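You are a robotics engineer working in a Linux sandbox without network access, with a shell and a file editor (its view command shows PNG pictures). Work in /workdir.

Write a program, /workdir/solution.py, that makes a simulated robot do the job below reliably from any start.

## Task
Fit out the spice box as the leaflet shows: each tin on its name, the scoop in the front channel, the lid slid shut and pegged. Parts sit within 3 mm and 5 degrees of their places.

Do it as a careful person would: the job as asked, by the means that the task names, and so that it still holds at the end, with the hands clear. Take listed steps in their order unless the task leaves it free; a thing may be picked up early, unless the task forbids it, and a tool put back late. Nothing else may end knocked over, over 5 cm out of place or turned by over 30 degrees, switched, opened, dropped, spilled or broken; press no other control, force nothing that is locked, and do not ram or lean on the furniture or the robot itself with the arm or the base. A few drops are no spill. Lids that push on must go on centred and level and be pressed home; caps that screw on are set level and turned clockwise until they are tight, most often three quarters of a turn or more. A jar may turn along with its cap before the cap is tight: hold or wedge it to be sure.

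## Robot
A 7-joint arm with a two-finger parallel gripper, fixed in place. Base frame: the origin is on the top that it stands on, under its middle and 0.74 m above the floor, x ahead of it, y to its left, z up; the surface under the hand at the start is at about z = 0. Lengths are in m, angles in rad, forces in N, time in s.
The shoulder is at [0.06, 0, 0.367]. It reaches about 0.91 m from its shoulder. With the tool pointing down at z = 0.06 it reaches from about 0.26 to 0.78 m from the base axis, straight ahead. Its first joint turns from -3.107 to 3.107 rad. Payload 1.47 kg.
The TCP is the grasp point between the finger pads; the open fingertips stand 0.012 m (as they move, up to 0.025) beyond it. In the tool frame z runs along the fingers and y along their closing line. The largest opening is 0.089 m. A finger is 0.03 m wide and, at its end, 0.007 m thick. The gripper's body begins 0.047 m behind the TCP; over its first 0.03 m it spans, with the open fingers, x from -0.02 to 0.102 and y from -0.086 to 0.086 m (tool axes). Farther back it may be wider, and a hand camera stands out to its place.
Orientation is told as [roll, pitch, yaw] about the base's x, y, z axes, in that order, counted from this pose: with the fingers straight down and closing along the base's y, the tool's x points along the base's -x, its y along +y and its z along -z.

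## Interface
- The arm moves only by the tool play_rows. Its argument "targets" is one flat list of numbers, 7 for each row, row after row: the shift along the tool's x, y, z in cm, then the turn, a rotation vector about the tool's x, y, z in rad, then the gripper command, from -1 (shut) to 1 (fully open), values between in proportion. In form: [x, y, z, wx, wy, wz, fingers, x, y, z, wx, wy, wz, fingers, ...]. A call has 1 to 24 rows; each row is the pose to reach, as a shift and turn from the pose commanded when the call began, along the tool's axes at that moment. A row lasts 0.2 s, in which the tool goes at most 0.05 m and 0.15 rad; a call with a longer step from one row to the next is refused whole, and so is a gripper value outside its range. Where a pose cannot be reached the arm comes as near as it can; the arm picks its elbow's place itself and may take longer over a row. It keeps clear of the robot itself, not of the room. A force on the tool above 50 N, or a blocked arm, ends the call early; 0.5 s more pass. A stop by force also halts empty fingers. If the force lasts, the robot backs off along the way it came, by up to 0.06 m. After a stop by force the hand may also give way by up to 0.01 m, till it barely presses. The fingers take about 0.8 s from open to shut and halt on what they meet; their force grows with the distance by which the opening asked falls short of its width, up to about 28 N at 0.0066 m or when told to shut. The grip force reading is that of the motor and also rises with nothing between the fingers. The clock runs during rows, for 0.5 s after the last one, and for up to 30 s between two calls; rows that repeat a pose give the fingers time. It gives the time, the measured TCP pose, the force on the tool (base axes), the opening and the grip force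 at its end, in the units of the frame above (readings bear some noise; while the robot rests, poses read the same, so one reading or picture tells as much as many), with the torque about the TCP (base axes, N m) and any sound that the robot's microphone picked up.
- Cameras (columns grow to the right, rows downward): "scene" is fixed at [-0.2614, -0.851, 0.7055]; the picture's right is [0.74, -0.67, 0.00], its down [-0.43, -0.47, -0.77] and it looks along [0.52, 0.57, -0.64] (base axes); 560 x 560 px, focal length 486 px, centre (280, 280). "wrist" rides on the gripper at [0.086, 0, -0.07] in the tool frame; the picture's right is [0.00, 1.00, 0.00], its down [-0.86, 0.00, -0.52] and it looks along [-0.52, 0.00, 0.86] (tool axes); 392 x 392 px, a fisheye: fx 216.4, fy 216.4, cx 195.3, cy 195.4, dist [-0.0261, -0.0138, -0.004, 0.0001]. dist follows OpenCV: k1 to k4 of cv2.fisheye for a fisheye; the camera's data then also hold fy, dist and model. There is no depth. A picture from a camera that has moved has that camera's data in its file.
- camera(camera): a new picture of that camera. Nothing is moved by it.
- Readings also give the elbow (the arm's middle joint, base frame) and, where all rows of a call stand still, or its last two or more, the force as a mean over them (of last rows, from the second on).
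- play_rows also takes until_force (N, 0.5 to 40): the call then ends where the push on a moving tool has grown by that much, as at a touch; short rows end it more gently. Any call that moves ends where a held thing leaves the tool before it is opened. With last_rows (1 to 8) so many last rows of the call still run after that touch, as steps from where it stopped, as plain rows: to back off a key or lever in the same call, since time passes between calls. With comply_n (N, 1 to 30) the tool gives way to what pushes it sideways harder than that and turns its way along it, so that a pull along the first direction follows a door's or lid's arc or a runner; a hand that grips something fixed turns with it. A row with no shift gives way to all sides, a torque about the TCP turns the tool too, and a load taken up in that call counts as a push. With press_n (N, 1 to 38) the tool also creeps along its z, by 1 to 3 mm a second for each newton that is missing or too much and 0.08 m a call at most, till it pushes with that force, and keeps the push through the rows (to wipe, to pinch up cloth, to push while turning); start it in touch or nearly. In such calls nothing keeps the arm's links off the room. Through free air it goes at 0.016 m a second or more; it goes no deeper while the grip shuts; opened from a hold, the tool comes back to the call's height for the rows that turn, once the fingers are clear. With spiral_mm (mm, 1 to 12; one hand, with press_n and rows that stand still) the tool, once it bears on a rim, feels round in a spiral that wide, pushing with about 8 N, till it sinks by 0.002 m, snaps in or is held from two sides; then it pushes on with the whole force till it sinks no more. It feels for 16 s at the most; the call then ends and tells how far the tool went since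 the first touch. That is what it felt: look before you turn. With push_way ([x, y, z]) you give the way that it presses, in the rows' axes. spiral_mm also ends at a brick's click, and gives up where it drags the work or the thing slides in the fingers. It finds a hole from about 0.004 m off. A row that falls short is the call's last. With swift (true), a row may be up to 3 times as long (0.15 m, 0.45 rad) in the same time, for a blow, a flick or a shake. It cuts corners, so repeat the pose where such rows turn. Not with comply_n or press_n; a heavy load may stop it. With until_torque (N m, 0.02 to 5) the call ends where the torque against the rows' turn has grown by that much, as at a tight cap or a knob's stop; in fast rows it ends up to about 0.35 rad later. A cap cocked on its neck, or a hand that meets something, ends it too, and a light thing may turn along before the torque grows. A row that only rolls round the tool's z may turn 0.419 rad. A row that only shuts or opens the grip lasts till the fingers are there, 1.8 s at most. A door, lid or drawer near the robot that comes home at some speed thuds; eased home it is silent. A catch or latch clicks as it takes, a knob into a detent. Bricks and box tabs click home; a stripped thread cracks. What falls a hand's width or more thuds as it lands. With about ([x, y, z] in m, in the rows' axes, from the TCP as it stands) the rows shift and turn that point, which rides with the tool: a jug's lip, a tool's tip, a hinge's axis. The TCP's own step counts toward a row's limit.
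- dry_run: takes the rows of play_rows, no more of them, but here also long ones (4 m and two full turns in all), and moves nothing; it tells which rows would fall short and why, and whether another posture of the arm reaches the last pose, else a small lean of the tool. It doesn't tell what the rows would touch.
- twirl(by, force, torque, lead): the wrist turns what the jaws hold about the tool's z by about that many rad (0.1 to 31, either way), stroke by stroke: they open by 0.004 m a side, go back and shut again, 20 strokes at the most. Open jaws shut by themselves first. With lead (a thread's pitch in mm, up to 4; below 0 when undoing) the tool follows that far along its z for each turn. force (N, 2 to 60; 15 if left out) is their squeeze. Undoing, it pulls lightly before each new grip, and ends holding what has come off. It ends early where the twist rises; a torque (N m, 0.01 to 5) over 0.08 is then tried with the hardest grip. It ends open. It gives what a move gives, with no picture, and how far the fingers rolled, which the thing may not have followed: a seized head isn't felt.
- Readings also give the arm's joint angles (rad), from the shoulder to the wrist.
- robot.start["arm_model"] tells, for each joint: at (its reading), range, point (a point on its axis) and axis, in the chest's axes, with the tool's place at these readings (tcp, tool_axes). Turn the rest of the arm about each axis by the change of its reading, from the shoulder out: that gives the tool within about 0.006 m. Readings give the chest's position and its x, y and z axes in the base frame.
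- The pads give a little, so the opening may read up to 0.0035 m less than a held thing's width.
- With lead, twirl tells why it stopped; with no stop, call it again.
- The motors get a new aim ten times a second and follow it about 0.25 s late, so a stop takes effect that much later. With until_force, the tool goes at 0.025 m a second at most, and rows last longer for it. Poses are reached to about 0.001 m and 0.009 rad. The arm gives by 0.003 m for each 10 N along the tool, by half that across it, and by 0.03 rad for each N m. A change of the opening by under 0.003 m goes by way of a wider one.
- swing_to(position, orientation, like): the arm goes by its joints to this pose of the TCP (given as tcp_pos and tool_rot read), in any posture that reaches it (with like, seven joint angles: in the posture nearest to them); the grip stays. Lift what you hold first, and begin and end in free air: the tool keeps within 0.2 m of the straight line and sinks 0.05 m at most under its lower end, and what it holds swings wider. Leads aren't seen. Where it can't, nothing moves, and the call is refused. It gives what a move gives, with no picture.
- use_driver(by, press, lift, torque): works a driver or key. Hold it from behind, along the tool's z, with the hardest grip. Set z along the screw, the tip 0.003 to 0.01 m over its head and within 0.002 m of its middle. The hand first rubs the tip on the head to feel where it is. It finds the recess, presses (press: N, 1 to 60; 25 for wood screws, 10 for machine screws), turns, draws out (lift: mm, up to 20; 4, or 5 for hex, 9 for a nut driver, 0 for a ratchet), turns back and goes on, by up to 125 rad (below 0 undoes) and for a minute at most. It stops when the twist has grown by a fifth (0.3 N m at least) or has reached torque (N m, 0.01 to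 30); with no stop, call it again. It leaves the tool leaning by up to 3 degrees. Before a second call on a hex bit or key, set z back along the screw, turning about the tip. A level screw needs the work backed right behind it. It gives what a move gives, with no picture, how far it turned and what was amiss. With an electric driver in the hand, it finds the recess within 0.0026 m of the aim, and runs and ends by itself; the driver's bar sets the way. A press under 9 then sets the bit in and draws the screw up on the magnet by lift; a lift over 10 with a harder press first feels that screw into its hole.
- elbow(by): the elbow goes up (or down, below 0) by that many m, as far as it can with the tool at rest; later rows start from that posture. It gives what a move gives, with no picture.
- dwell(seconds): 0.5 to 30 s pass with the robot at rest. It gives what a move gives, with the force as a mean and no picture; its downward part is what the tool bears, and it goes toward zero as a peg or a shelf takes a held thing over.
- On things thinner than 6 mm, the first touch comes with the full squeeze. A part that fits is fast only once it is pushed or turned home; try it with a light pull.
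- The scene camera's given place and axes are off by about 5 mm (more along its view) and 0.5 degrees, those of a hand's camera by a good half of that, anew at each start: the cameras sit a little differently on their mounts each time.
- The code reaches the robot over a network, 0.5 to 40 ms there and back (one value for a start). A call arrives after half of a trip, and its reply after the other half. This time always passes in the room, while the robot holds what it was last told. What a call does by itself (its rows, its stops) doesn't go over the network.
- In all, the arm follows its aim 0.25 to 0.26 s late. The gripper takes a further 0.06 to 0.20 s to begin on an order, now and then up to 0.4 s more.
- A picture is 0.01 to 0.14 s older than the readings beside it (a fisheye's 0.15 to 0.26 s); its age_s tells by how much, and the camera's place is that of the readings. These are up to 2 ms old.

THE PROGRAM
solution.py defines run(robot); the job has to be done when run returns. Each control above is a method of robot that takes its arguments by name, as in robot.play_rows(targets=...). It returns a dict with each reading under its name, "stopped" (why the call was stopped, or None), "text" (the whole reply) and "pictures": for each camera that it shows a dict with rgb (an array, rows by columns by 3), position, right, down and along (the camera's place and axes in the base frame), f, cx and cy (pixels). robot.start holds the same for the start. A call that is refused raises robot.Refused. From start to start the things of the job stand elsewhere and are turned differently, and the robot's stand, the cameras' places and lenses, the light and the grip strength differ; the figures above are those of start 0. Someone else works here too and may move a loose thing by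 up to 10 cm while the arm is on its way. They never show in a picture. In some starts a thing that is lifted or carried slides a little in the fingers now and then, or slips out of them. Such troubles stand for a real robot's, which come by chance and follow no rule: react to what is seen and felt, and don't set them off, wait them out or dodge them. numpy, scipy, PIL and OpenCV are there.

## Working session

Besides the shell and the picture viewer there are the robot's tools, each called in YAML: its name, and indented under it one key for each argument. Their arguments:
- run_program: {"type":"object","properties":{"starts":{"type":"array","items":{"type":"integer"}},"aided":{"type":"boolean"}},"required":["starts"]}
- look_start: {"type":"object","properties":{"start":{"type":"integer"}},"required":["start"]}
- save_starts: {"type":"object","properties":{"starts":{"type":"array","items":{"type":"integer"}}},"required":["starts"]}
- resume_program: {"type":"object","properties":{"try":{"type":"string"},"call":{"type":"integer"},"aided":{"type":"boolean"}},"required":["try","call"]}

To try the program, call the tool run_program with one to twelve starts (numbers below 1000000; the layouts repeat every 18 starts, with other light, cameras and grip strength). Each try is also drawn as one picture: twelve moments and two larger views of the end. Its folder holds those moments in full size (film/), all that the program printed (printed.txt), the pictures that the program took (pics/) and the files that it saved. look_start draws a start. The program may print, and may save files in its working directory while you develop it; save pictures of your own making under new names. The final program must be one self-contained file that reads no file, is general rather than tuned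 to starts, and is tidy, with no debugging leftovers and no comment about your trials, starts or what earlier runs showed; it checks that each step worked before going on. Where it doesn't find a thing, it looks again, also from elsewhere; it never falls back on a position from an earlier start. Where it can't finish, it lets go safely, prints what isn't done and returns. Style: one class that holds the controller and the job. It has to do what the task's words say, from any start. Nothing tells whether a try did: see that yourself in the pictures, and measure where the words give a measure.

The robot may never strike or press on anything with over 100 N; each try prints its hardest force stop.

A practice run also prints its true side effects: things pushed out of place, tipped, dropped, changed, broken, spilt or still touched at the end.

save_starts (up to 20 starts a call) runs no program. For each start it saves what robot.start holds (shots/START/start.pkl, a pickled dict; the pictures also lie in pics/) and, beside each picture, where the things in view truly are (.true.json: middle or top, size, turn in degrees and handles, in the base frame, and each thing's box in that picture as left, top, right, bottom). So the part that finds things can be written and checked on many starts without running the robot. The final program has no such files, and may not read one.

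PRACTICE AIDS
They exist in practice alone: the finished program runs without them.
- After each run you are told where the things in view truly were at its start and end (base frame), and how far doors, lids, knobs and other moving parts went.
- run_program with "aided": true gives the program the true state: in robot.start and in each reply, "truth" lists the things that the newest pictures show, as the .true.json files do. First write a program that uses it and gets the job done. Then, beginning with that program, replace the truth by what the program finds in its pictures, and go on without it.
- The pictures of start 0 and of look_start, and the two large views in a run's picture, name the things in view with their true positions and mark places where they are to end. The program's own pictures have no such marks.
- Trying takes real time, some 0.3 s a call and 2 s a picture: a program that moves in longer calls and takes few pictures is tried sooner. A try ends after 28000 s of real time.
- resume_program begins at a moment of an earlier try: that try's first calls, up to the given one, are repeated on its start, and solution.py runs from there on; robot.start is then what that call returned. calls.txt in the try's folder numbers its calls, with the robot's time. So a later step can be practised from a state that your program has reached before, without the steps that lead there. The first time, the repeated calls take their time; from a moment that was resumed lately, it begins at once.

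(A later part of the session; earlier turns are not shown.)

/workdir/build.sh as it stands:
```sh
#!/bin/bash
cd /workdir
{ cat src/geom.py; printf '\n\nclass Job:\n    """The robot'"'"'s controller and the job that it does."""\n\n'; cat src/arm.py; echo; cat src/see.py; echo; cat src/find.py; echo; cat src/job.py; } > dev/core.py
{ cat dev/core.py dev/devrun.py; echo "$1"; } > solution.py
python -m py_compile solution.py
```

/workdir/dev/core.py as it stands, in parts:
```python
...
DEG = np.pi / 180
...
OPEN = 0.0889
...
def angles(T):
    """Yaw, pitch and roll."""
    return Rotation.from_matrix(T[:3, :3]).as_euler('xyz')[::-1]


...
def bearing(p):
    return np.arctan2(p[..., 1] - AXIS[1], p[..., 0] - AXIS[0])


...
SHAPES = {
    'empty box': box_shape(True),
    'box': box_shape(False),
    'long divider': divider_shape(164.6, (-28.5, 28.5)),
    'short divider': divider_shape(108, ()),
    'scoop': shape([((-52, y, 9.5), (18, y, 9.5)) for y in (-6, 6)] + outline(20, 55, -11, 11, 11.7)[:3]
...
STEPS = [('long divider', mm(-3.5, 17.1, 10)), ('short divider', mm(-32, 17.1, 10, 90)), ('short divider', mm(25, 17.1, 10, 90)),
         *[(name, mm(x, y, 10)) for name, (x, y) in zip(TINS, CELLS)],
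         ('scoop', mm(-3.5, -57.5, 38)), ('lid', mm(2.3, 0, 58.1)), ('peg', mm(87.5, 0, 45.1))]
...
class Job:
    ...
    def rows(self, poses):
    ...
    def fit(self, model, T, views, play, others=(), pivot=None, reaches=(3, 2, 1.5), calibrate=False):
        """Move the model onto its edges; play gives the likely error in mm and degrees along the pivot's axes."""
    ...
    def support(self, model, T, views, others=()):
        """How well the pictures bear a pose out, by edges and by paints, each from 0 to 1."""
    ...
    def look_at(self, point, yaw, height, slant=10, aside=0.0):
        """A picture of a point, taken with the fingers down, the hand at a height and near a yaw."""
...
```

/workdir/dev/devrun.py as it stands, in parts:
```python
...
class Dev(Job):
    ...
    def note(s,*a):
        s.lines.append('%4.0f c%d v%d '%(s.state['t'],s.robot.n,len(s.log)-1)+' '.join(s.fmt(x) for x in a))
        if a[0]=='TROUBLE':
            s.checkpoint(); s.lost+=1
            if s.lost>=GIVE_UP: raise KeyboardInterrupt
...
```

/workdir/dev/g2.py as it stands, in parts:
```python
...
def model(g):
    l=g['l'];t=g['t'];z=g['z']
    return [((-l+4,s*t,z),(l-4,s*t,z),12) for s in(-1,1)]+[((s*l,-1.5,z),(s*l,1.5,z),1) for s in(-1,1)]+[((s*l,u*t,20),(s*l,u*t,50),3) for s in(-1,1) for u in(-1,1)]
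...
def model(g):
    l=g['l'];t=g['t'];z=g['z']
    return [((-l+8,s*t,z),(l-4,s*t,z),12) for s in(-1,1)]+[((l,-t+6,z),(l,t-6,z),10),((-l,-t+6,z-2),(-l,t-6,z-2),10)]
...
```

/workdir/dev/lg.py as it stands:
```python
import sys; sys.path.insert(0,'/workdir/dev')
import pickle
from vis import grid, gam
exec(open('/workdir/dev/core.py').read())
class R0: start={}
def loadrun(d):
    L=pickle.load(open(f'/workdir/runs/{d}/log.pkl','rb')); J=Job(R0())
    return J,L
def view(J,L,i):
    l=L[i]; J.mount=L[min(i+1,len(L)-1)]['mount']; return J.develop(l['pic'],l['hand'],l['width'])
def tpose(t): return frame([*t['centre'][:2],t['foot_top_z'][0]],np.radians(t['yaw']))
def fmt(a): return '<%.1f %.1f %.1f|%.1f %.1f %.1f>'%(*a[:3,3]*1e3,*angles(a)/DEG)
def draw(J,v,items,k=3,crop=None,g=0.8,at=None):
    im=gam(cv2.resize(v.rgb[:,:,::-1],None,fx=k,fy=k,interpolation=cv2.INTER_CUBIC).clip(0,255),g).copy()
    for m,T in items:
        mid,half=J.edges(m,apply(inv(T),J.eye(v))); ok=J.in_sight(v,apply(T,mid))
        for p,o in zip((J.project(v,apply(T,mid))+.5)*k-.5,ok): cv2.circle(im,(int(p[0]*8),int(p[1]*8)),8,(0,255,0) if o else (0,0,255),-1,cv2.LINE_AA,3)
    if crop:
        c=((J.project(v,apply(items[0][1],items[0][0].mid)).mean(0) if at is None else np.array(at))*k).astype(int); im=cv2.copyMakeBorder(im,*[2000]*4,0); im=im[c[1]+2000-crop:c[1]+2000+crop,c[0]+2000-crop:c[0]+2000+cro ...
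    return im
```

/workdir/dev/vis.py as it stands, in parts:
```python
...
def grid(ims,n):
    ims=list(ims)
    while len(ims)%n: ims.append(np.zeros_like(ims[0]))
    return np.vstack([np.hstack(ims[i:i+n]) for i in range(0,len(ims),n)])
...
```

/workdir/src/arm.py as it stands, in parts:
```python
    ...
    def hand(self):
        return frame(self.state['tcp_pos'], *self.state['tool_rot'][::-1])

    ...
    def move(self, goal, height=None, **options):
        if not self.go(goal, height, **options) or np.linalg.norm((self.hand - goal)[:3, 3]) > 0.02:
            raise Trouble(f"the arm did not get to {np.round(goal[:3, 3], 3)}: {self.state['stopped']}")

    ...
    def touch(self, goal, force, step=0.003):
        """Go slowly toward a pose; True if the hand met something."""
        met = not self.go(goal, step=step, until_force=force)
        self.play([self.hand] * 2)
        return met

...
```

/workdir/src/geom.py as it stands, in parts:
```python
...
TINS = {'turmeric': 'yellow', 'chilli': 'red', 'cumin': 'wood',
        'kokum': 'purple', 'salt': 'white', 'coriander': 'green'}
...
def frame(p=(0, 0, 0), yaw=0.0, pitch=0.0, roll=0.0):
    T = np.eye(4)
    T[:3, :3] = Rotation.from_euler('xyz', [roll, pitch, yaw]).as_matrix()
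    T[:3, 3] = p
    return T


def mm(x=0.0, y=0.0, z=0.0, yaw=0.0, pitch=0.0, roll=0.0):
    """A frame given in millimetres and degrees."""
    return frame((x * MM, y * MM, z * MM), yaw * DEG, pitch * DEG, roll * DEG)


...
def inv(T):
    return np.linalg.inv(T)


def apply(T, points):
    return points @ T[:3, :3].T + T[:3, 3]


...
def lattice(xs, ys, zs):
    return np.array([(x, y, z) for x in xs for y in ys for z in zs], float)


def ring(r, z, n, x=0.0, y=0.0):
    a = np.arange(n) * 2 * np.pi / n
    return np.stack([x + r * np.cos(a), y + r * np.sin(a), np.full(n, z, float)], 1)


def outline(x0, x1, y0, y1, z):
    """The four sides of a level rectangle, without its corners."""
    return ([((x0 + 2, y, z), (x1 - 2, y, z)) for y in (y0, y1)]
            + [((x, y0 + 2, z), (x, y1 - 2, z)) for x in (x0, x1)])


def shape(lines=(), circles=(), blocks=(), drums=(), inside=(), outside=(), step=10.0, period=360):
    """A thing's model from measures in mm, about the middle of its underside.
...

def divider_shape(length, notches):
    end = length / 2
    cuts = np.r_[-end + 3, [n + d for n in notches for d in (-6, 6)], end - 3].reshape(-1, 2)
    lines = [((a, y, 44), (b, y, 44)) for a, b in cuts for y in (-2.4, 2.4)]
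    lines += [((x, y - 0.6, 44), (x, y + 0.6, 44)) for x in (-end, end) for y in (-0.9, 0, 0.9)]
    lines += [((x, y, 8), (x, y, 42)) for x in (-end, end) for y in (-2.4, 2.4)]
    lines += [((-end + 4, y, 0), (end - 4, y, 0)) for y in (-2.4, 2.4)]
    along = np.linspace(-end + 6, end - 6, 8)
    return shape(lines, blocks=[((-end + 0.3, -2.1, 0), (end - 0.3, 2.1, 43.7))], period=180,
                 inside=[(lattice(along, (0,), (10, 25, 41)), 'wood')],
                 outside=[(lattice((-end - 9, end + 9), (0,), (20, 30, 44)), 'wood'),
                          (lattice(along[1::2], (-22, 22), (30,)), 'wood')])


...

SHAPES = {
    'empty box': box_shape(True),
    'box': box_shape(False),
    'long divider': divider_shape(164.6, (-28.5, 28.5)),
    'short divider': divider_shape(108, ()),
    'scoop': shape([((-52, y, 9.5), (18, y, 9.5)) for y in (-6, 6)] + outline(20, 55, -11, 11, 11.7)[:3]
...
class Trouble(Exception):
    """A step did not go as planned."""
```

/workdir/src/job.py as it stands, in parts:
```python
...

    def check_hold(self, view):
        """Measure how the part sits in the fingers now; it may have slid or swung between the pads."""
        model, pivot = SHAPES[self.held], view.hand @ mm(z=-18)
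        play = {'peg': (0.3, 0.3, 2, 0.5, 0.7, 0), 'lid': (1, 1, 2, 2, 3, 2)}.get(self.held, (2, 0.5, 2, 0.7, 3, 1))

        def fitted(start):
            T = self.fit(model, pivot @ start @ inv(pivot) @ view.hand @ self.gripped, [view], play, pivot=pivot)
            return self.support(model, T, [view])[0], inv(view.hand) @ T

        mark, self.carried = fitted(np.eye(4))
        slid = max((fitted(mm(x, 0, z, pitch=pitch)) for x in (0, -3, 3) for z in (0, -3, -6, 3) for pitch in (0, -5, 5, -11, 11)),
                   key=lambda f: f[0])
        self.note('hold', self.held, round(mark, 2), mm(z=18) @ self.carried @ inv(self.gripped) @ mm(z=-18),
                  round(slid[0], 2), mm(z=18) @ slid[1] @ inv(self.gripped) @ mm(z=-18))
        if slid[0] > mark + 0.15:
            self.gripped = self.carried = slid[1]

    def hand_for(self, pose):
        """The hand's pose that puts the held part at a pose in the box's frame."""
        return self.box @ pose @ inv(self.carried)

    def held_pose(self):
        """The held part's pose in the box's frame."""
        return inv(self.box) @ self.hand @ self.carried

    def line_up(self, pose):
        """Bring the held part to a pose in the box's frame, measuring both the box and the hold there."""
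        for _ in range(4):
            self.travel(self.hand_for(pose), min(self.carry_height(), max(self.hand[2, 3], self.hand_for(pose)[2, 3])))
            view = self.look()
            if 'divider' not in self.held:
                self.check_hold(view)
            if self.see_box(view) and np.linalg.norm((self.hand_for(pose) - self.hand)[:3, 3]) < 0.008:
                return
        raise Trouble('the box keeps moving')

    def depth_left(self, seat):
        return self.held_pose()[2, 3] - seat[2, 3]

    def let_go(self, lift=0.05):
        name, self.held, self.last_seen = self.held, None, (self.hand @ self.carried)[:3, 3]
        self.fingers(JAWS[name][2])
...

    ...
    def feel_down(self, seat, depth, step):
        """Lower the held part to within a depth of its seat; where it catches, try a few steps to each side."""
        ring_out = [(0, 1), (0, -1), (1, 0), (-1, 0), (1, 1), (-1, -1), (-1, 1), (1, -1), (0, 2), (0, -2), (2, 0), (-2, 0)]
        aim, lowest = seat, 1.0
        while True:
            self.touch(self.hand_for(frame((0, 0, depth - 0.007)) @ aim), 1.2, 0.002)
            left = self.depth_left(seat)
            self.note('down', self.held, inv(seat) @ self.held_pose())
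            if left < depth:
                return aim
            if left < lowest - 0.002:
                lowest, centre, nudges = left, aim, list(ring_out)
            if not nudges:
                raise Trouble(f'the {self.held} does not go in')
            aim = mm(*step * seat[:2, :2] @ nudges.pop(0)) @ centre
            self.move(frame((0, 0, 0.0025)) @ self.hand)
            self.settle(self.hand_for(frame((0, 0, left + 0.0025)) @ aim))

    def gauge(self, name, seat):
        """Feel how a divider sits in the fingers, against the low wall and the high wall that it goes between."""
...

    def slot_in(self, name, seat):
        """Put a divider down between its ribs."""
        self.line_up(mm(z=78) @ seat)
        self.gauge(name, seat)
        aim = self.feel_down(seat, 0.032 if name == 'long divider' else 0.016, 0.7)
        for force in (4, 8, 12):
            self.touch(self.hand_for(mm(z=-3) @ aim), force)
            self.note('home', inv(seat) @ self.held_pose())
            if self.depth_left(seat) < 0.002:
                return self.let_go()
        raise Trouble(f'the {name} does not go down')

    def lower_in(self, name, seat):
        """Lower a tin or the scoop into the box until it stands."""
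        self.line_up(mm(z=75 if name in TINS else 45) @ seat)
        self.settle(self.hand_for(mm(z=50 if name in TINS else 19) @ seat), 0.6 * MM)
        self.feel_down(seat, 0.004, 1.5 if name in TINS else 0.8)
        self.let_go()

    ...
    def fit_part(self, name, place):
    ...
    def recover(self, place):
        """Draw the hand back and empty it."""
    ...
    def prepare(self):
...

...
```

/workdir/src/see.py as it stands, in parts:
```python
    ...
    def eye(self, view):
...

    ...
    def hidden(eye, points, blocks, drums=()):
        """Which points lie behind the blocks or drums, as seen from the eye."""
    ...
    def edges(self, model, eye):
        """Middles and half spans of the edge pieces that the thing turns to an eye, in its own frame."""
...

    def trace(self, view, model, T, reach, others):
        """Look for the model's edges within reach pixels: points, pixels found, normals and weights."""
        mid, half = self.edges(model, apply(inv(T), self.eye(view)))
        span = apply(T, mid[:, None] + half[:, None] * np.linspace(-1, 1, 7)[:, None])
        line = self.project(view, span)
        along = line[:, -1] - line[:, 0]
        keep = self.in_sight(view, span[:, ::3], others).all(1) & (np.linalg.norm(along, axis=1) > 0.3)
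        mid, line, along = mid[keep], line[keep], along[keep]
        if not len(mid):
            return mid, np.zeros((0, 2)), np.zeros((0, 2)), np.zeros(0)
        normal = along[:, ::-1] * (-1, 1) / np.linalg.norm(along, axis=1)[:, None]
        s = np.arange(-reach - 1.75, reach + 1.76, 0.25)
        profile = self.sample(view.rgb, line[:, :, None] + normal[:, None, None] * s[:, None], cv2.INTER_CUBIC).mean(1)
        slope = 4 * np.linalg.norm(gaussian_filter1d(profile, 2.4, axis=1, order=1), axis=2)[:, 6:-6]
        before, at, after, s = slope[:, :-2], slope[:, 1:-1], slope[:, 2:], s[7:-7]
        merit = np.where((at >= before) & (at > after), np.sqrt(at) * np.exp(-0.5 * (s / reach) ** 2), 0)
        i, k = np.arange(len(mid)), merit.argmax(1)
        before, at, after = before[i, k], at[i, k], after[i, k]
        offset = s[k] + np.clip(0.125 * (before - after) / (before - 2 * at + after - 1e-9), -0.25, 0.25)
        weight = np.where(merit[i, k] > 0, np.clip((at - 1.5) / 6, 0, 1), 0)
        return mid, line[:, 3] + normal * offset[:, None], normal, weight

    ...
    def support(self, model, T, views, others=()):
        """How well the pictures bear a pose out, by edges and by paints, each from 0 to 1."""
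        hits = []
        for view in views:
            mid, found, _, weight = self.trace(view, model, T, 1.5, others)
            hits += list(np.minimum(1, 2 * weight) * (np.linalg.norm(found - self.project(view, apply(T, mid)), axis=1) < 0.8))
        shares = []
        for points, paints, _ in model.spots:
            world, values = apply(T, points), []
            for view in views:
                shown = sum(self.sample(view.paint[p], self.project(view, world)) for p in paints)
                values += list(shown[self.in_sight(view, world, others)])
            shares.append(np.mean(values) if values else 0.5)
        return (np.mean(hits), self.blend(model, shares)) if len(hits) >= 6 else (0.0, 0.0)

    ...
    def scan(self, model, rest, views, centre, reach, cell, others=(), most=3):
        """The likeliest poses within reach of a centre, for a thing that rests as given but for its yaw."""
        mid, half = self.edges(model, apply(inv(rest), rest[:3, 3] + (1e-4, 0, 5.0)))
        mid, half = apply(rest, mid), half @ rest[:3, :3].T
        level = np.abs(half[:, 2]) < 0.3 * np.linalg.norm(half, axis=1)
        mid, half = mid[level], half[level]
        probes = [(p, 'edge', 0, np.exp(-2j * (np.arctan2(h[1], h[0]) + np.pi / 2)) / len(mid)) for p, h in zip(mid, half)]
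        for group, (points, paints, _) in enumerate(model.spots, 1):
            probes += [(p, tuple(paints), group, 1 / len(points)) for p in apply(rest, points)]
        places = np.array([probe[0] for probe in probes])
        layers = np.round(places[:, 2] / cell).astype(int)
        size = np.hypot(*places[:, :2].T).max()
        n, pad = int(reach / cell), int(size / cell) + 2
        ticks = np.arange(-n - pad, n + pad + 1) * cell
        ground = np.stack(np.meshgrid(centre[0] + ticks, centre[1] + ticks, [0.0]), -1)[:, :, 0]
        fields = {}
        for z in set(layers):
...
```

View /workdir/v/a.png

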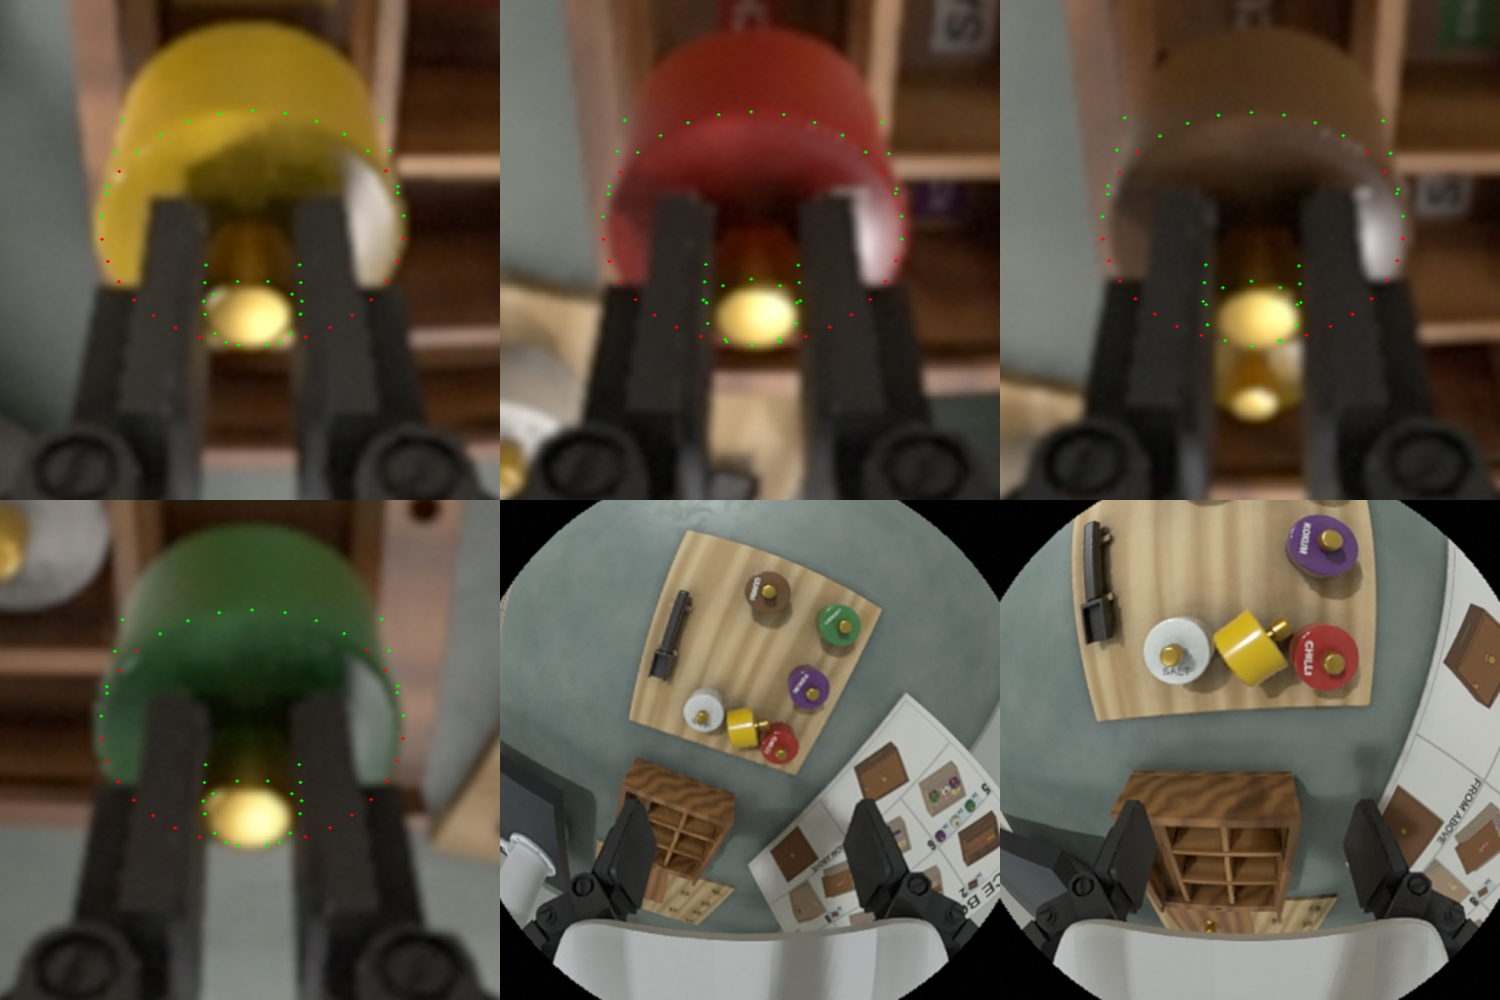

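```bash
cd /workdir && python - <<'EOF'
p='src/geom.py'; s=open(p).read()
a=s.index("def divider_shape"); b=s.index("SHAPES = {")
s=s[:a]+'''def divider_shape(length, notches, mouth):
    """A divider whose notches run from its middle height to the edge at height mouth."""
    end, back = length / 2, 44 - mouth
    cuts = np.r_[-end, [n + d for n in notches for d in (-3, 3)], end].reshape(-1, 2)
    lines = [((x, y - 0.6, 44), (x, y + 0.6, 44)) for x in (-end, end) for y in (-0.9, 0, 0.9)]
    for y in (-2.4, 2.4):
        lines += [((a + 3, y, mouth), (b - 3, y, mouth)) for a, b in cuts] + [((3 - end, y, back), (end - 3, y, back))]
        lines += [((x, y, 8), (x, y, 42)) for x in (-end, end)]
        lines += [((x, y, 22 + (mouth - 22) * 0.1), (x, y, 22 + (mouth - 22) * 0.8)) for x in cuts.ravel()[1:-1]]
    halves = [sorted((22, z + 0.3 - z / 73)) for z in (mouth, back)]
    blocks = [((a + 0.3, -2.1, z0), (b - 0.3, 2.1, z1)) for (z0, z1), spans in zip(halves, (cuts, [(-end, end)])) for a, b in spans]
    along = np.linspace(-end + 6, end - 6, 6)
    return shape(lines, blocks=blocks, period=180, inside=[(lattice(along, (0,), (6, 22, 40)), 'wood')],
                 outside=[(lattice((-end - 9, end + 9), (0,), (10, 25, 40)), 'wood'),
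                          (np.r_[lattice(along[1:-1], (-22, 22), (30,)), lattice(along[1:-1], (0,), (-9, 53))], 'wood')])


def tin_shape(paint):
    paints = paint + ' brass' * (paint == 'yellow')
    return shape(circles=[(23.3, 29.6, 0), (23.3, 0.4, 0), (6.6, 45.7, 0)], drums=[(23.4, 0.6, 29.5), (6.9, 34, 45.6)], period=0,
                 inside=[(np.r_[ring(17, 24, 10), ring(17, 7, 5)], paints), (ring(3, 43, 4), 'brass yellow')],
                 outside=[(np.r_[ring(33, 20, 12), ring(18, -9, 6), ring(18, 39, 6)], paints)])


'''+s[b:]
s=s.replace("divider_shape(164.6, (-28.5, 28.5))","divider_shape(164.6, (-28.5, 28.5), 44)").replace("divider_shape(108, ())","divider_shape(108, (0,), 0)")
open(p,'w').write(s)

p='src/see.py'; s=open(p).read()
s=s.replace('''        for points, paints, _ in model.spots:
            world, values = apply(T, points), []
            for view in views:
                shown''','''        for points, paints, sign in model.spots:
            values = []
            for view in views:
                world = apply(T, points if sign > 0 else self.beside(model, points, apply(inv(T), self.eye(view))))
                if not len(world):
                    continue
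                shown''')
s=s.replace('''    def trace(self, view''','''    def beside(self, model, points, eye):
        """Those of the points that an eye sees clear of the thing's outline."""
        far = eye + 2 * (points - eye)
        return points[~self.hidden(eye, far, [(low - 0.002, high + 0.002) for low, high in model.blocks],
                                   [drum + (0.003, -0.002, 0.002) for drum in model.drums])]

    def trace(self, view''')
s=s.replace('''        mid, half = self.edges(model, apply(inv(rest), rest[:3, 3] + (1e-4, 0, 5.0)))
''','''        zenith = apply(inv(rest), rest[:3, 3] + (1e-4, 0, 5.0))
        mid, half = self.edges(model, zenith)
''').replace("< 0.3 * np.linalg.norm(half, axis=1)","< 0.85 * np.linalg.norm(half, axis=1)")
s=s.replace('''        for group, (points, paints, _) in enumerate(model.spots, 1):
''','''        for group, (points, paints, sign) in enumerate(model.spots, 1):
            points = points if sign > 0 else self.beside(model, points, zenith)
''')
open(p,'w').write(s)

p='src/job.py'; s=open(p).read()
a=s.index("    def slot_in(self, name, seat):"); b=s.index("    def lower_in(self")
s=s[:a]+'''    def slot_in(self, name, seat):
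        """Put a divider down between its ribs."""
        for aside in (0, 0.8, -0.8):
            self.line_up(mm(z=85) @ seat)
            self.gauge(name, seat @ mm(y=aside))
            aim = self.feel_down(seat @ mm(y=aside), 0.0455 if name == 'long divider' else 0.042, 0.7)
            for force in (3, 6, 10):
                self.touch(self.hand_for(mm(z=-3) @ aim), force)
                self.note('home', inv(seat) @ self.held_pose())
                if self.depth_left(seat) < 0.002:
                    return self.let_go()
            self.move(frame((0, 0, 0.085 - self.depth_left(seat))) @ self.hand, step=0.008)
        raise Trouble(f'the {name} does not go down')

'''+s[b:]
s=s.replace("self.touch(self.hand_for(frame((0, 0, depth - 0.007)) @ aim), 1.2, 0.002)","self.touch(self.hand_for(frame((0, 0, depth - 0.004 if depth > 0.02 else -0.005)) @ aim), 1.2, 0.002)")
s=s.replace("self.feel_down(seat, 0.004, 1.5 if name in TINS else 0.8)","self.feel_down(seat, 0.008, 1.5 if name in TINS else 0.8)")
open(p,'w').write(s)
EOF
./build.sh
cat > dev/h1.py <<'EOF'
exec(open('/workdir/dev/lg.py').read())
J,_=loadrun('015_start16')
J.note=lambda *a: print(' '.join(fmt(x) if isinstance(x,np.ndarray) and x.shape==(4,4) else str(x) for x in a[1:]))
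for run in sys.argv[1:]:
    _,L=loadrun(run)
    for i,l in enumerate(L):
        if l['held'] and 'divider' not in l['held']:
            v=view(J,L,i); J.held=l['held']; J.gripped=l.get('gripped',l['carried']); J.check_hold(v)
EOF
python dev/h1.py 015_start16 013_start11
```

```text
turmeric 0.72 <0.1 -0.7 -0.1|0.0 -1.2 -0.2> 0.74 <-0.1 -0.7 -0.0|-0.0 -1.5 -0.3>
chilli 0.67 <0.8 0.5 -1.2|-0.0 -1.2 -0.4> 0.69 <0.8 0.5 -1.2|-0.0 -1.4 -0.4>
chilli 0.71 <1.5 0.7 -1.1|-0.0 -0.9 0.0> 0.79 <2.1 0.6 -2.2|0.1 -0.8 0.1>
cumin 0.51 <0.4 -0.2 -0.3|-0.0 -0.5 0.3> 0.69 <3.4 0.8 -4.6|0.2 -0.0 0.1>
cumin 0.61 <2.1 0.3 -3.2|0.0 -0.7 0.0> 0.7 <3.4 0.4 -5.4|0.1 -0.6 0.1>
kokum 0.71 <0.6 -0.0 -1.4|-0.0 -1.1 -0.2> 0.78 <1.8 -0.1 -2.8|-0.0 -0.0 -0.2>
salt 0.73 <-0.8 0.8 1.6|-0.0 -1.5 0.1> 0.84 <-0.8 0.9 0.9|-0.0 -2.3 -0.0>
coriander 0.57 <1.5 -0.1 -1.9|-0.0 -0.6 -0.5> 0.62 <0.3 -0.7 -1.6|-0.0 16.4 0.0>
turmeric 0.77 <-0.2 0.5 1.5|-0.0 0.1 -0.2> 0.89 <-1.9 0.5 1.3|-0.1 -3.2 -0.2>
chilli 0.8 <0.6 0.5 -0.9|0.0 -1.3 0.4> 0.84 <2.9 0.5 -2.7|0.1 1.1 0.3>
cumin 0.78 <0.1 0.4 -0.3|-0.0 -1.2 0.3> 0.83 <2.5 0.4 -1.9|0.1 1.8 0.4>
kokum 0.81 <0.9 0.4 -0.3|0.0 -0.6 0.1> 0.84 <2.5 0.6 -1.6|0.1 1.1 -0.1>
salt 0.76 <-0.8 0.5 -0.1|0.0 -2.4 0.6> 0.78 <-1.4 0.4 0.5|-0.1 -3.0 0.6>
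coriander 0.82 <1.7 0.6 -1.1|0.0 0.1 0.1> 0.86 <0.5 0.5 -0.9|0.0 -1.9 0.1>
scoop 0.62 <0.4 0.0 0.3|-0.6 -1.7 0.0> 0.85 <-0.3 0.4 -6.2|0.5 4.2 0.1>
scoop 0.65 <0.4 0.2 -0.8|0.1 -0.9 0.0> 0.83 <-2.3 0.5 -6.9|1.1 4.7 0.2>
lid 0.76 <-0.4 0.8 0.0|-0.1 0.0 -0.1> 0.84 <-2.3 0.9 0.4|-0.1 -0.4 -0.2>
lid 0.81 <0.1 -0.2 0.6|0.0 0.0 0.1> 0.83 <-2.4 0.2 1.0|-0.1 -0.4 -0.3>
lid 0.83 <0.1 0.1 -0.7|-0.2 1.0 -0.2> 0.83 <0.1 0.1 -0.7|-0.2 1.0 -0.2>
lid 0.85 <0.1 0.1 0.8|-0.1 0.4 -0.3> 0.9 <-0.4 0.1 -0.7|-0.2 -0.5 1.0>
lid 0.76 <0.5 -0.4 0.9|-0.2 0.9 0.3> 0.79 <0.3 -0.3 1.9|-0.2 -0.1 0.1>
lid 0.56 <-1.2 0.2 1.5|0.2 0.1 -0.1> 0.77 <-3.9 0.3 1.5|0.1 0.4 -0.2>
```

```bash
cd /workdir && python - <<'EOF'
exec(open('/workdir/dev/lg.py').read())
J,L=loadrun('013_start11')
ims=[]
v=view(J,L,62); ims.append(draw(J,v,[(SHAPES['scoop'],v.hand@L[62]['carried'])],k=3,crop=300,g=0.6))
J,L=loadrun('015_start7')
for i in (20,21):
    v=view(J,L,i); print([(t['centre'],t['tilt'],t['yaw']) for t in L[i]['truth'] if 'short' in t['name']])
t=[t for t in L[20]['truth'] if 'short' in t['name'] and t['centre'][0]<0.2][0]
v=view(J,L,20)
T=frame(t['centre'],np.radians(t['yaw']))@mm(roll=-90*(t['tilt']>45))@mm(z=-22)
ims.append(draw(J,v,[(SHAPES['short divider'],T)],k=4,crop=300,g=0.6))
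cv2.imwrite('v/a.png',grid(ims,2))
EOF
```

```text
[([0.059, 0.32, 0.022], 0, 19.0), ([0.414, -0.123, 0.032], 0, -91.0)]
[([0.059, 0.32, 0.022], 0, 19.0), ([0.414, -0.123, 0.032], 0, -91.0)]
```

View /workdir/v/a.png

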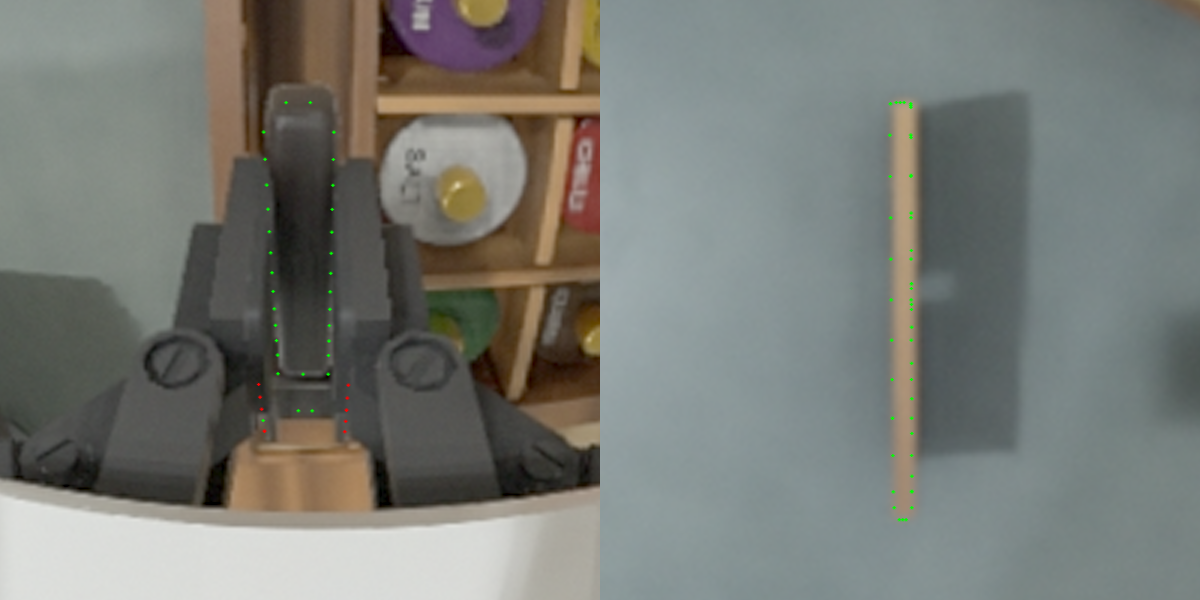

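```bash
cd /workdir && python - <<'EOF'
p='src/job.py'; s=open(p).read()
a=s.index("    def check_hold(self, view):"); b=s.index("    def hand_for(self, pose):")
s=s[:a]+'''    def check_hold(self, view):
        """Measure how a tin, the lid or the peg sits in the fingers now; it may have slid down or swung between the pads."""
        model, pivot = SHAPES[self.held], frame((view.hand @ mm(z=-18))[:3, 3], angles(view.hand)[0])
        play = {'peg': (0.3, 0.3, 2, 0.5, 0.7, 0), 'lid': (0.7, 0.7, 2, 2, 3, 2)}.get(self.held, (0.4, 0.4, 2, 0.7, 2, 0))

        def fitted(start):
            T = self.fit(model, pivot @ start @ inv(pivot) @ view.hand @ self.gripped, [view], play, pivot=pivot)
            return self.support(model, T, [view])[0], inv(view.hand) @ T

        mark, self.carried = fitted(np.eye(4))
        slid = max((fitted(mm(z=z, pitch=pitch)) for z in (0, -3, -6, -9) for pitch in (0, -4, 4, -9, 9)), key=lambda f: f[0])
        self.note('hold', self.held, round(mark, 2), mm(z=18) @ self.carried @ inv(self.gripped) @ mm(z=-18),
                  round(slid[0], 2), mm(z=18) @ slid[1] @ inv(self.gripped) @ mm(z=-18))
        if slid[0] > mark + 0.15:
            self.gripped = self.carried = slid[1]

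'''+s[b:]
s=s.replace("            if 'divider' not in self.held:\n","            if self.held in (*TINS, 'lid', 'peg'):\n")
open(p,'w').write(s)
EOF
./build.sh; python dev/h1.py 015_start16 013_start11 | grep -v scoop | awk '{print $1,$2,$5,$6,$8,$11,$12}' | paste - - 
cat > dev/exp2.py <<'EOF'
class Dropper(Dev):
    left=None
    def play(s,poses,**o):
        if s.held and s.left is not None and not o:
            if s.left<len(poses)-1:
                k=s.left; s.left=None; rows=s.rows(poses[:k+2])
                for j in (k,k+1): rows[7*j+6]=2*(s.state['width']+0.012)/OPEN-1
                s.state=s.robot.play_rows(targets=rows); s.opening=s.state['width']; s.held=None
                raise Trouble('dropped')
            s.left=max(0,s.left-len(poses))
        return super().play(poses,**o)
    def look(s):
        if s.held and s.left is not None:
            s.left=0; s.play([s.hand]*2)
        return super().look()
def run(robot):
    J=Dropper(robot); rng=np.random.default_rng(int(abs(robot.start['truth'][0]['centre'][0])*1e4+SEED)); 
    try:
        J.prepare()
        for name,place in STEPS:
            drop=rng.random()<(PDIV if 'divider' in name else 0.85)
            J.left=int(rng.integers(5,34)) if drop else None
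            J.last_seen=None
            try: J.fit_part(name,place)
            except Trouble as e:
                J.note('FAIL',name,e); J.left=None; J.recover(place)
                p=J.hand[:3,3]*(1,1,0)
                J.look_at(p,angles(J.hand)[0],0.25,5); J.log[-1]['tag']=('wide',name,p)
                ts=[t for t in J.log[-1]['truth'] if name in t['name'] and (name!='lid' or 'peg' not in t['name'])]
                if not ts: J.note('NOT SEEN',name); continue
                t=min(ts,key=lambda t:np.linalg.norm(np.array(t['centre'])[:2]-p[:2]))
                J.note('LANDED',name,t['centre'],'tilt',t['tilt'],t['foot_top_z'],'from',np.round(p,3))
                p=np.r_[np.array(t['centre'][:2])+rng.normal(0,0.008,2),0.02]
                try:
                    for turn,slant,h in ((180,3,0.17),(110,27,0.14),(250,27,0.14)):
                        J.look_at(p,bearing(p)+turn*DEG,h,slant); J.log[-1]['tag']=('close',name,p)
                except Trouble as e: J.note('FAIL',e)
    except Exception as e:
        J.lines.append(traceback.format_exc()); print('EXC',repr(e)[:200])
    open('notes.txt','w').write('\n'.join(J.lines)+'\n'); pickle.dump(J.log,open('log.pkl','wb'))
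SEED=1; PDIV=0.6
EOF
cat dev/core.py dev/devrun.py dev/exp2.py > solution.py; python -m py_compile solution.py
```

```text
turmeric 0.69 -0.1|0.0 -1.2 0.72 -0.4|0.0 -1.2	chilli 0.53 -0.7|-0.0 -1.7 0.61 -0.9|0.0 -2.1
chilli 0.56 0.2|-0.0 -1.9 0.62 -0.1|-0.0 -1.9	cumin 0.51 -0.0|-0.0 -0.7 0.52 -0.3|-0.0 -2.2
cumin 0.55 -0.5|-0.0 -1.7 0.56 -0.7|-0.0 -2.1	kokum 0.68 -0.9|-0.0 -1.5 0.74 -0.9|-0.0 -1.2
salt 0.62 1.3|0.0 -0.7 0.68 0.2|-0.0 -1.9	coriander 0.55 -0.7|0.0 -1.9 0.56 -0.6|0.0 -2.2
turmeric 0.79 1.3|-0.0 0.2 0.8 -0.4|0.0 -2.8	chilli 0.83 -0.5|-0.0 -1.6 0.83 -0.5|-0.0 -1.6
cumin 0.78 -0.3|0.0 -1.2 0.79 -0.5|0.0 -1.1	kokum 0.74 0.4|-0.0 -1.3 0.74 0.4|-0.0 -1.3
salt 0.72 -0.7|-0.0 -1.8 0.74 -0.7|-0.0 -2.1	coriander 0.76 -0.0|-0.0 -1.5 0.83 -0.5|-0.0 -2.4
lid 0.76 0.0|-0.1 -0.0 0.76 0.0|-0.1 -0.0	lid 0.81 0.6|0.0 0.0 0.81 0.6|0.0 0.0
lid 0.83 -0.7|-0.2 1.0 0.83 -0.7|-0.2 1.0	lid 0.85 0.8|-0.1 0.4 0.9 -0.7|-0.2 -0.5
lid 0.74 0.8|-0.1 0.9 0.74 0.8|-0.1 0.9	lid 0.6 1.5|0.1 0.2 0.69 -2.4|0.1 -0.2
```

run_program:
  starts: [1,3,4,8]
  aided: true

```text
start 1: the program ran to its end; ended at 18 s after 14 calls; force stops 0; side effects: none; picture: runs/016_start1/film.png
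truly, at the start (base frame, m): spice box middle [0.296, 0.128, 0.035], turned -90.0 degrees; long divider middle [0.353, -0.13, 0.032], turned -93.0 degrees; short divider middle [0.417, -0.063, 0.032], turned -93.0 degrees; short divider middle [0.409, -0.203, 0.032], turned -93.0 degrees; turmeric tin middle [0.297, 0.386, 0.033], turned -72.0 degrees; chilli tin middle [0.385, 0.308, 0.033], turned -90.0 degrees; cumin tin middle [0.293, 0.468, 0.033], turned -81.0 degrees; kokum tin middle [0.381, 0.377, 0.033], turned -120.0 degrees; salt tin middle [0.3, 0.304, 0.033], turned -63.0 degrees; coriander tin middle [0.378, 0.471, 0.033], turned -108.0 degrees; spice scoop middle [0.212, 0.383, 0.022], turned -88.0 degrees; sliding lid middle [0.217, -0.099, 0.024], turned -93.0 degrees; lid peg middle [0.269, -0.336, 0.018], turned -102.0 degrees; divider board middle [0.288, -0.127, 0.016], turned -93.0 degrees; spice box leaflet middle [0.582, 0.225, 0.133], turned -92.0 degrees
truly, at the end (base frame, m): spice box middle [0.296, 0.128, 0.035], turned -90.0 degrees; long divider middle [0.353, -0.13, 0.032], turned -93.0 degrees; short divider middle [0.417, -0.063, 0.032], turned -93.0 degrees; short divider middle [0.409, -0.203, 0.032], turned -93.0 degrees; turmeric tin middle [0.297, 0.386, 0.033], turned -72.0 degrees; chilli tin middle [0.385, 0.308, 0.033], turned -90.0 degrees; cumin tin middle [0.293, 0.468, 0.033], turned -81.0 degrees; kokum tin middle [0.381, 0.377, 0.033], turned -120.0 degrees; salt tin middle [0.3, 0.304, 0.033], turned -63.0 degrees; coriander tin middle [0.378, 0.471, 0.033], turned -108.0 degrees; spice scoop middle [0.212, 0.383, 0.022], turned -88.0 degrees; sliding lid middle [0.217, -0.099, 0.024], turned -93.0 degrees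; lid peg middle [0.269, -0.336, 0.018], turned -102.0 degrees; tin board middle [0.307, 0.387, 0.008], turned -88.0 degrees; spice box leaflet middle [0.582, 0.225, 0.133], turned -92.0 degrees
EXC Trouble('the arm did not get to [0.225 0.286 0.36 ]: None')

start 3: the program ran to its end; ended at 455 s after 339 calls; force stops 1, the hardest at 50 N; side effects: sp cross is still touched; picture: runs/016_start3/film.png
truly, at the start (base frame, m): spice box middle [0.264, 0.293, 0.035], turned -93.0 degrees; long divider middle [0.364, 0.011, 0.032], turned -91.0 degrees; short divider middle [0.426, 0.08, 0.032], turned -91.0 degrees; short divider middle [0.423, -0.06, 0.032], turned -91.0 degrees; turmeric tin middle [0.26, 0.562, 0.033], turned -69.0 degrees; chilli tin middle [0.352, 0.488, 0.033], turned -87.0 degrees; cumin tin middle [0.253, 0.644, 0.033], turned -78.0 degrees; kokum tin middle [0.345, 0.569, 0.033], turned -96.0 degrees; salt tin middle [0.268, 0.48, 0.033], turned -60.0 degrees; coriander tin middle [0.338, 0.651, 0.033], turned -105.0 degrees; spice scoop middle [0.176, 0.554, 0.022], turned -85.0 degrees; sliding lid middle [0.228, 0.038, 0.024], turned -91.0 degrees; lid peg middle [0.217, -0.19, 0.018], turned 179.0 degrees; tin board middle [0.27, 0.563, 0.008], turned -85.0 degrees
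truly, at the end (base frame, m): spice box middle [0.266, 0.291, 0.035], turned -94.0 degrees; long divider middle [0.266, 0.308, 0.043], turned -94.0 degrees; short divider middle [0.081, 0.319, 0.066], turned -164.0 degrees; short divider middle [0.079, 0.32, 0.022], turned 17.0 degrees; turmeric tin middle [0.26, 0.562, 0.033], turned -69.0 degrees; chilli tin middle [0.352, 0.488, 0.033], turned -87.0 degrees; cumin tin middle [0.253, 0.644, 0.033], turned -78.0 degrees; kokum tin middle [0.345, 0.569, 0.033], turned -96.0 degrees; salt tin middle [0.268, 0.48, 0.033], turned -60.0 degrees; coriander tin middle [0.338, 0.651, 0.033], turned -105.0 degrees; spice scoop middle [0.176, 0.554, 0.022], turned -85.0 degrees; sliding lid middle [0.229, 0.039, 0.024], turned -92.0 degrees; tin board middle [0.27, 0.563, 0.008], turned -85.0 degrees; divider board middle [0.3, 0.013, 0.016], turned -92.0 degrees
EXC Trouble('the arm did not get to [0.058 0.314 0.08 ]: stopped in row 1: the force on the tool passed its limit at 50 N (the readings are from after the stop); the commanded pose is now the measured one

start 4: the program ran to its end; ended at 18 s after 15 calls; force stops 0; side effects: none; picture: runs/016_start4/film.png
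truly, at the start (base frame, m): spice box middle [0.287, 0.159, 0.035], turned -85.0 degrees; long divider middle [0.404, -0.099, 0.032], turned -89.0 degrees; short divider middle [0.463, -0.028, 0.032], turned -89.0 degrees; short divider middle [0.465, -0.168, 0.032], turned -89.0 degrees; turmeric tin middle [0.338, 0.449, 0.033], turned 160.0 degrees; chilli tin middle [0.392, 0.349, 0.033], turned -103.0 degrees; cumin tin middle [0.353, 0.522, 0.033], turned -30.0 degrees; kokum tin middle [0.421, 0.42, 0.033], turned -179.0 degrees; salt tin middle [0.296, 0.369, 0.033], turned -156.0 degrees; coriander tin middle [0.424, 0.51, 0.033], turned -121.0 degrees; spice scoop middle [0.241, 0.462, 0.022], turned -101.0 degrees; sliding lid middle [0.267, -0.078, 0.024], turned -89.0 degrees; lid peg middle [0.252, -0.263, 0.018], turned 81.0 degrees; divider board middle [0.339, -0.1, 0.016], turned -89.0 degrees
truly, at the end (base frame, m): spice box middle [0.287, 0.159, 0.035], turned -85.0 degrees; long divider middle [0.404, -0.099, 0.032], turned -89.0 degrees; short divider middle [0.463, -0.028, 0.032], turned -89.0 degrees; short divider middle [0.465, -0.168, 0.032], turned -89.0 degrees; turmeric tin middle [0.338, 0.449, 0.033], turned 160.0 degrees; chilli tin middle [0.392, 0.349, 0.033], turned -103.0 degrees; cumin tin middle [0.353, 0.522, 0.033], turned -30.0 degrees; kokum tin middle [0.421, 0.42, 0.033], turned -179.0 degrees; salt tin middle [0.296, 0.369, 0.033], turned -156.0 degrees; coriander tin middle [0.424, 0.51, 0.033], turned -121.0 degrees; spice scoop middle [0.241, 0.462, 0.022], turned -101.0 degrees; sliding lid middle [0.267, -0.078, 0.024], turned -89.0 degrees; lid peg middle [0.252, -0.263, 0.018], turned 81.0 degrees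; tin board middle [0.334, 0.444, 0.008], turned -101.0 degrees; spice box leaflet middle [0.6, 0.276, 0.133], turned -91.0 degrees
EXC Trouble('the arm did not get to [0.225 0.286 0.36 ]: None')

start 8: the program ran to its end; ended at 1008 s after 756 calls; force stops 1, the hardest at 56 N; side effects: none; picture: runs/016_start8/film.png
truly, at the start (base frame, m): spice box middle [0.286, 0.236, 0.035], turned -97.0 degrees; long divider middle [0.402, -0.031, 0.032], turned -88.0 degrees; short divider middle [0.46, 0.041, 0.032], turned -88.0 degrees; short divider middle [0.464, -0.099, 0.032], turned -88.0 degrees; turmeric tin middle [0.328, 0.533, 0.033], turned -91.0 degrees; chilli tin middle [0.386, 0.43, 0.033], turned -109.0 degrees; cumin tin middle [0.352, 0.612, 0.033], turned -100.0 degrees; kokum tin middle [0.423, 0.512, 0.033], turned -50.0 degrees; salt tin middle [0.305, 0.455, 0.033], turned -82.0 degrees; coriander tin middle [0.433, 0.587, 0.033], turned -127.0 degrees; spice scoop middle [0.235, 0.552, 0.022], turned 42.0 degrees; sliding lid middle [0.264, -0.011, 0.024], turned -88.0 degrees; lid peg middle [0.26, -0.224, 0.018], turned -91.0 degrees; spice box leaflet middle [0.612, 0.344, 0.133], turned -90.0 degrees; divider board middle [0.337, -0.033, 0.016], turned -88.0 degrees; tin board middle [0.338, 0.53, 0.008], turned -107.0 degrees
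truly, at the end (base frame, m): spice box middle [0.35, 0.221, 0.035], turned -97.0 degrees; short divider middle [0.347, 0.186, 0.037], turned 173.0 degrees; short divider middle [0.436, 0.021, 0.019], turned -88.0 degrees; turmeric tin middle [0.327, 0.532, 0.033], turned -86.0 degrees; chilli tin middle [0.354, 0.278, 0.033], turned -106.0 degrees; cumin tin middle [0.201, 0.242, 0.023], turned -106.0 degrees; kokum tin middle [0.423, 0.512, 0.033], turned -50.0 degrees; salt tin middle [0.305, 0.455, 0.033], turned -82.0 degrees; spice scoop middle [0.231, 0.554, 0.021], turned 39.0 degrees; sliding lid middle [0.325, 0.04, 0.048], turned -98.0 degrees; lid peg middle [0.26, -0.224, 0.018], turned -91.0 degrees; divider board middle [0.339, -0.032, 0.016], turned -89.0 degrees
```

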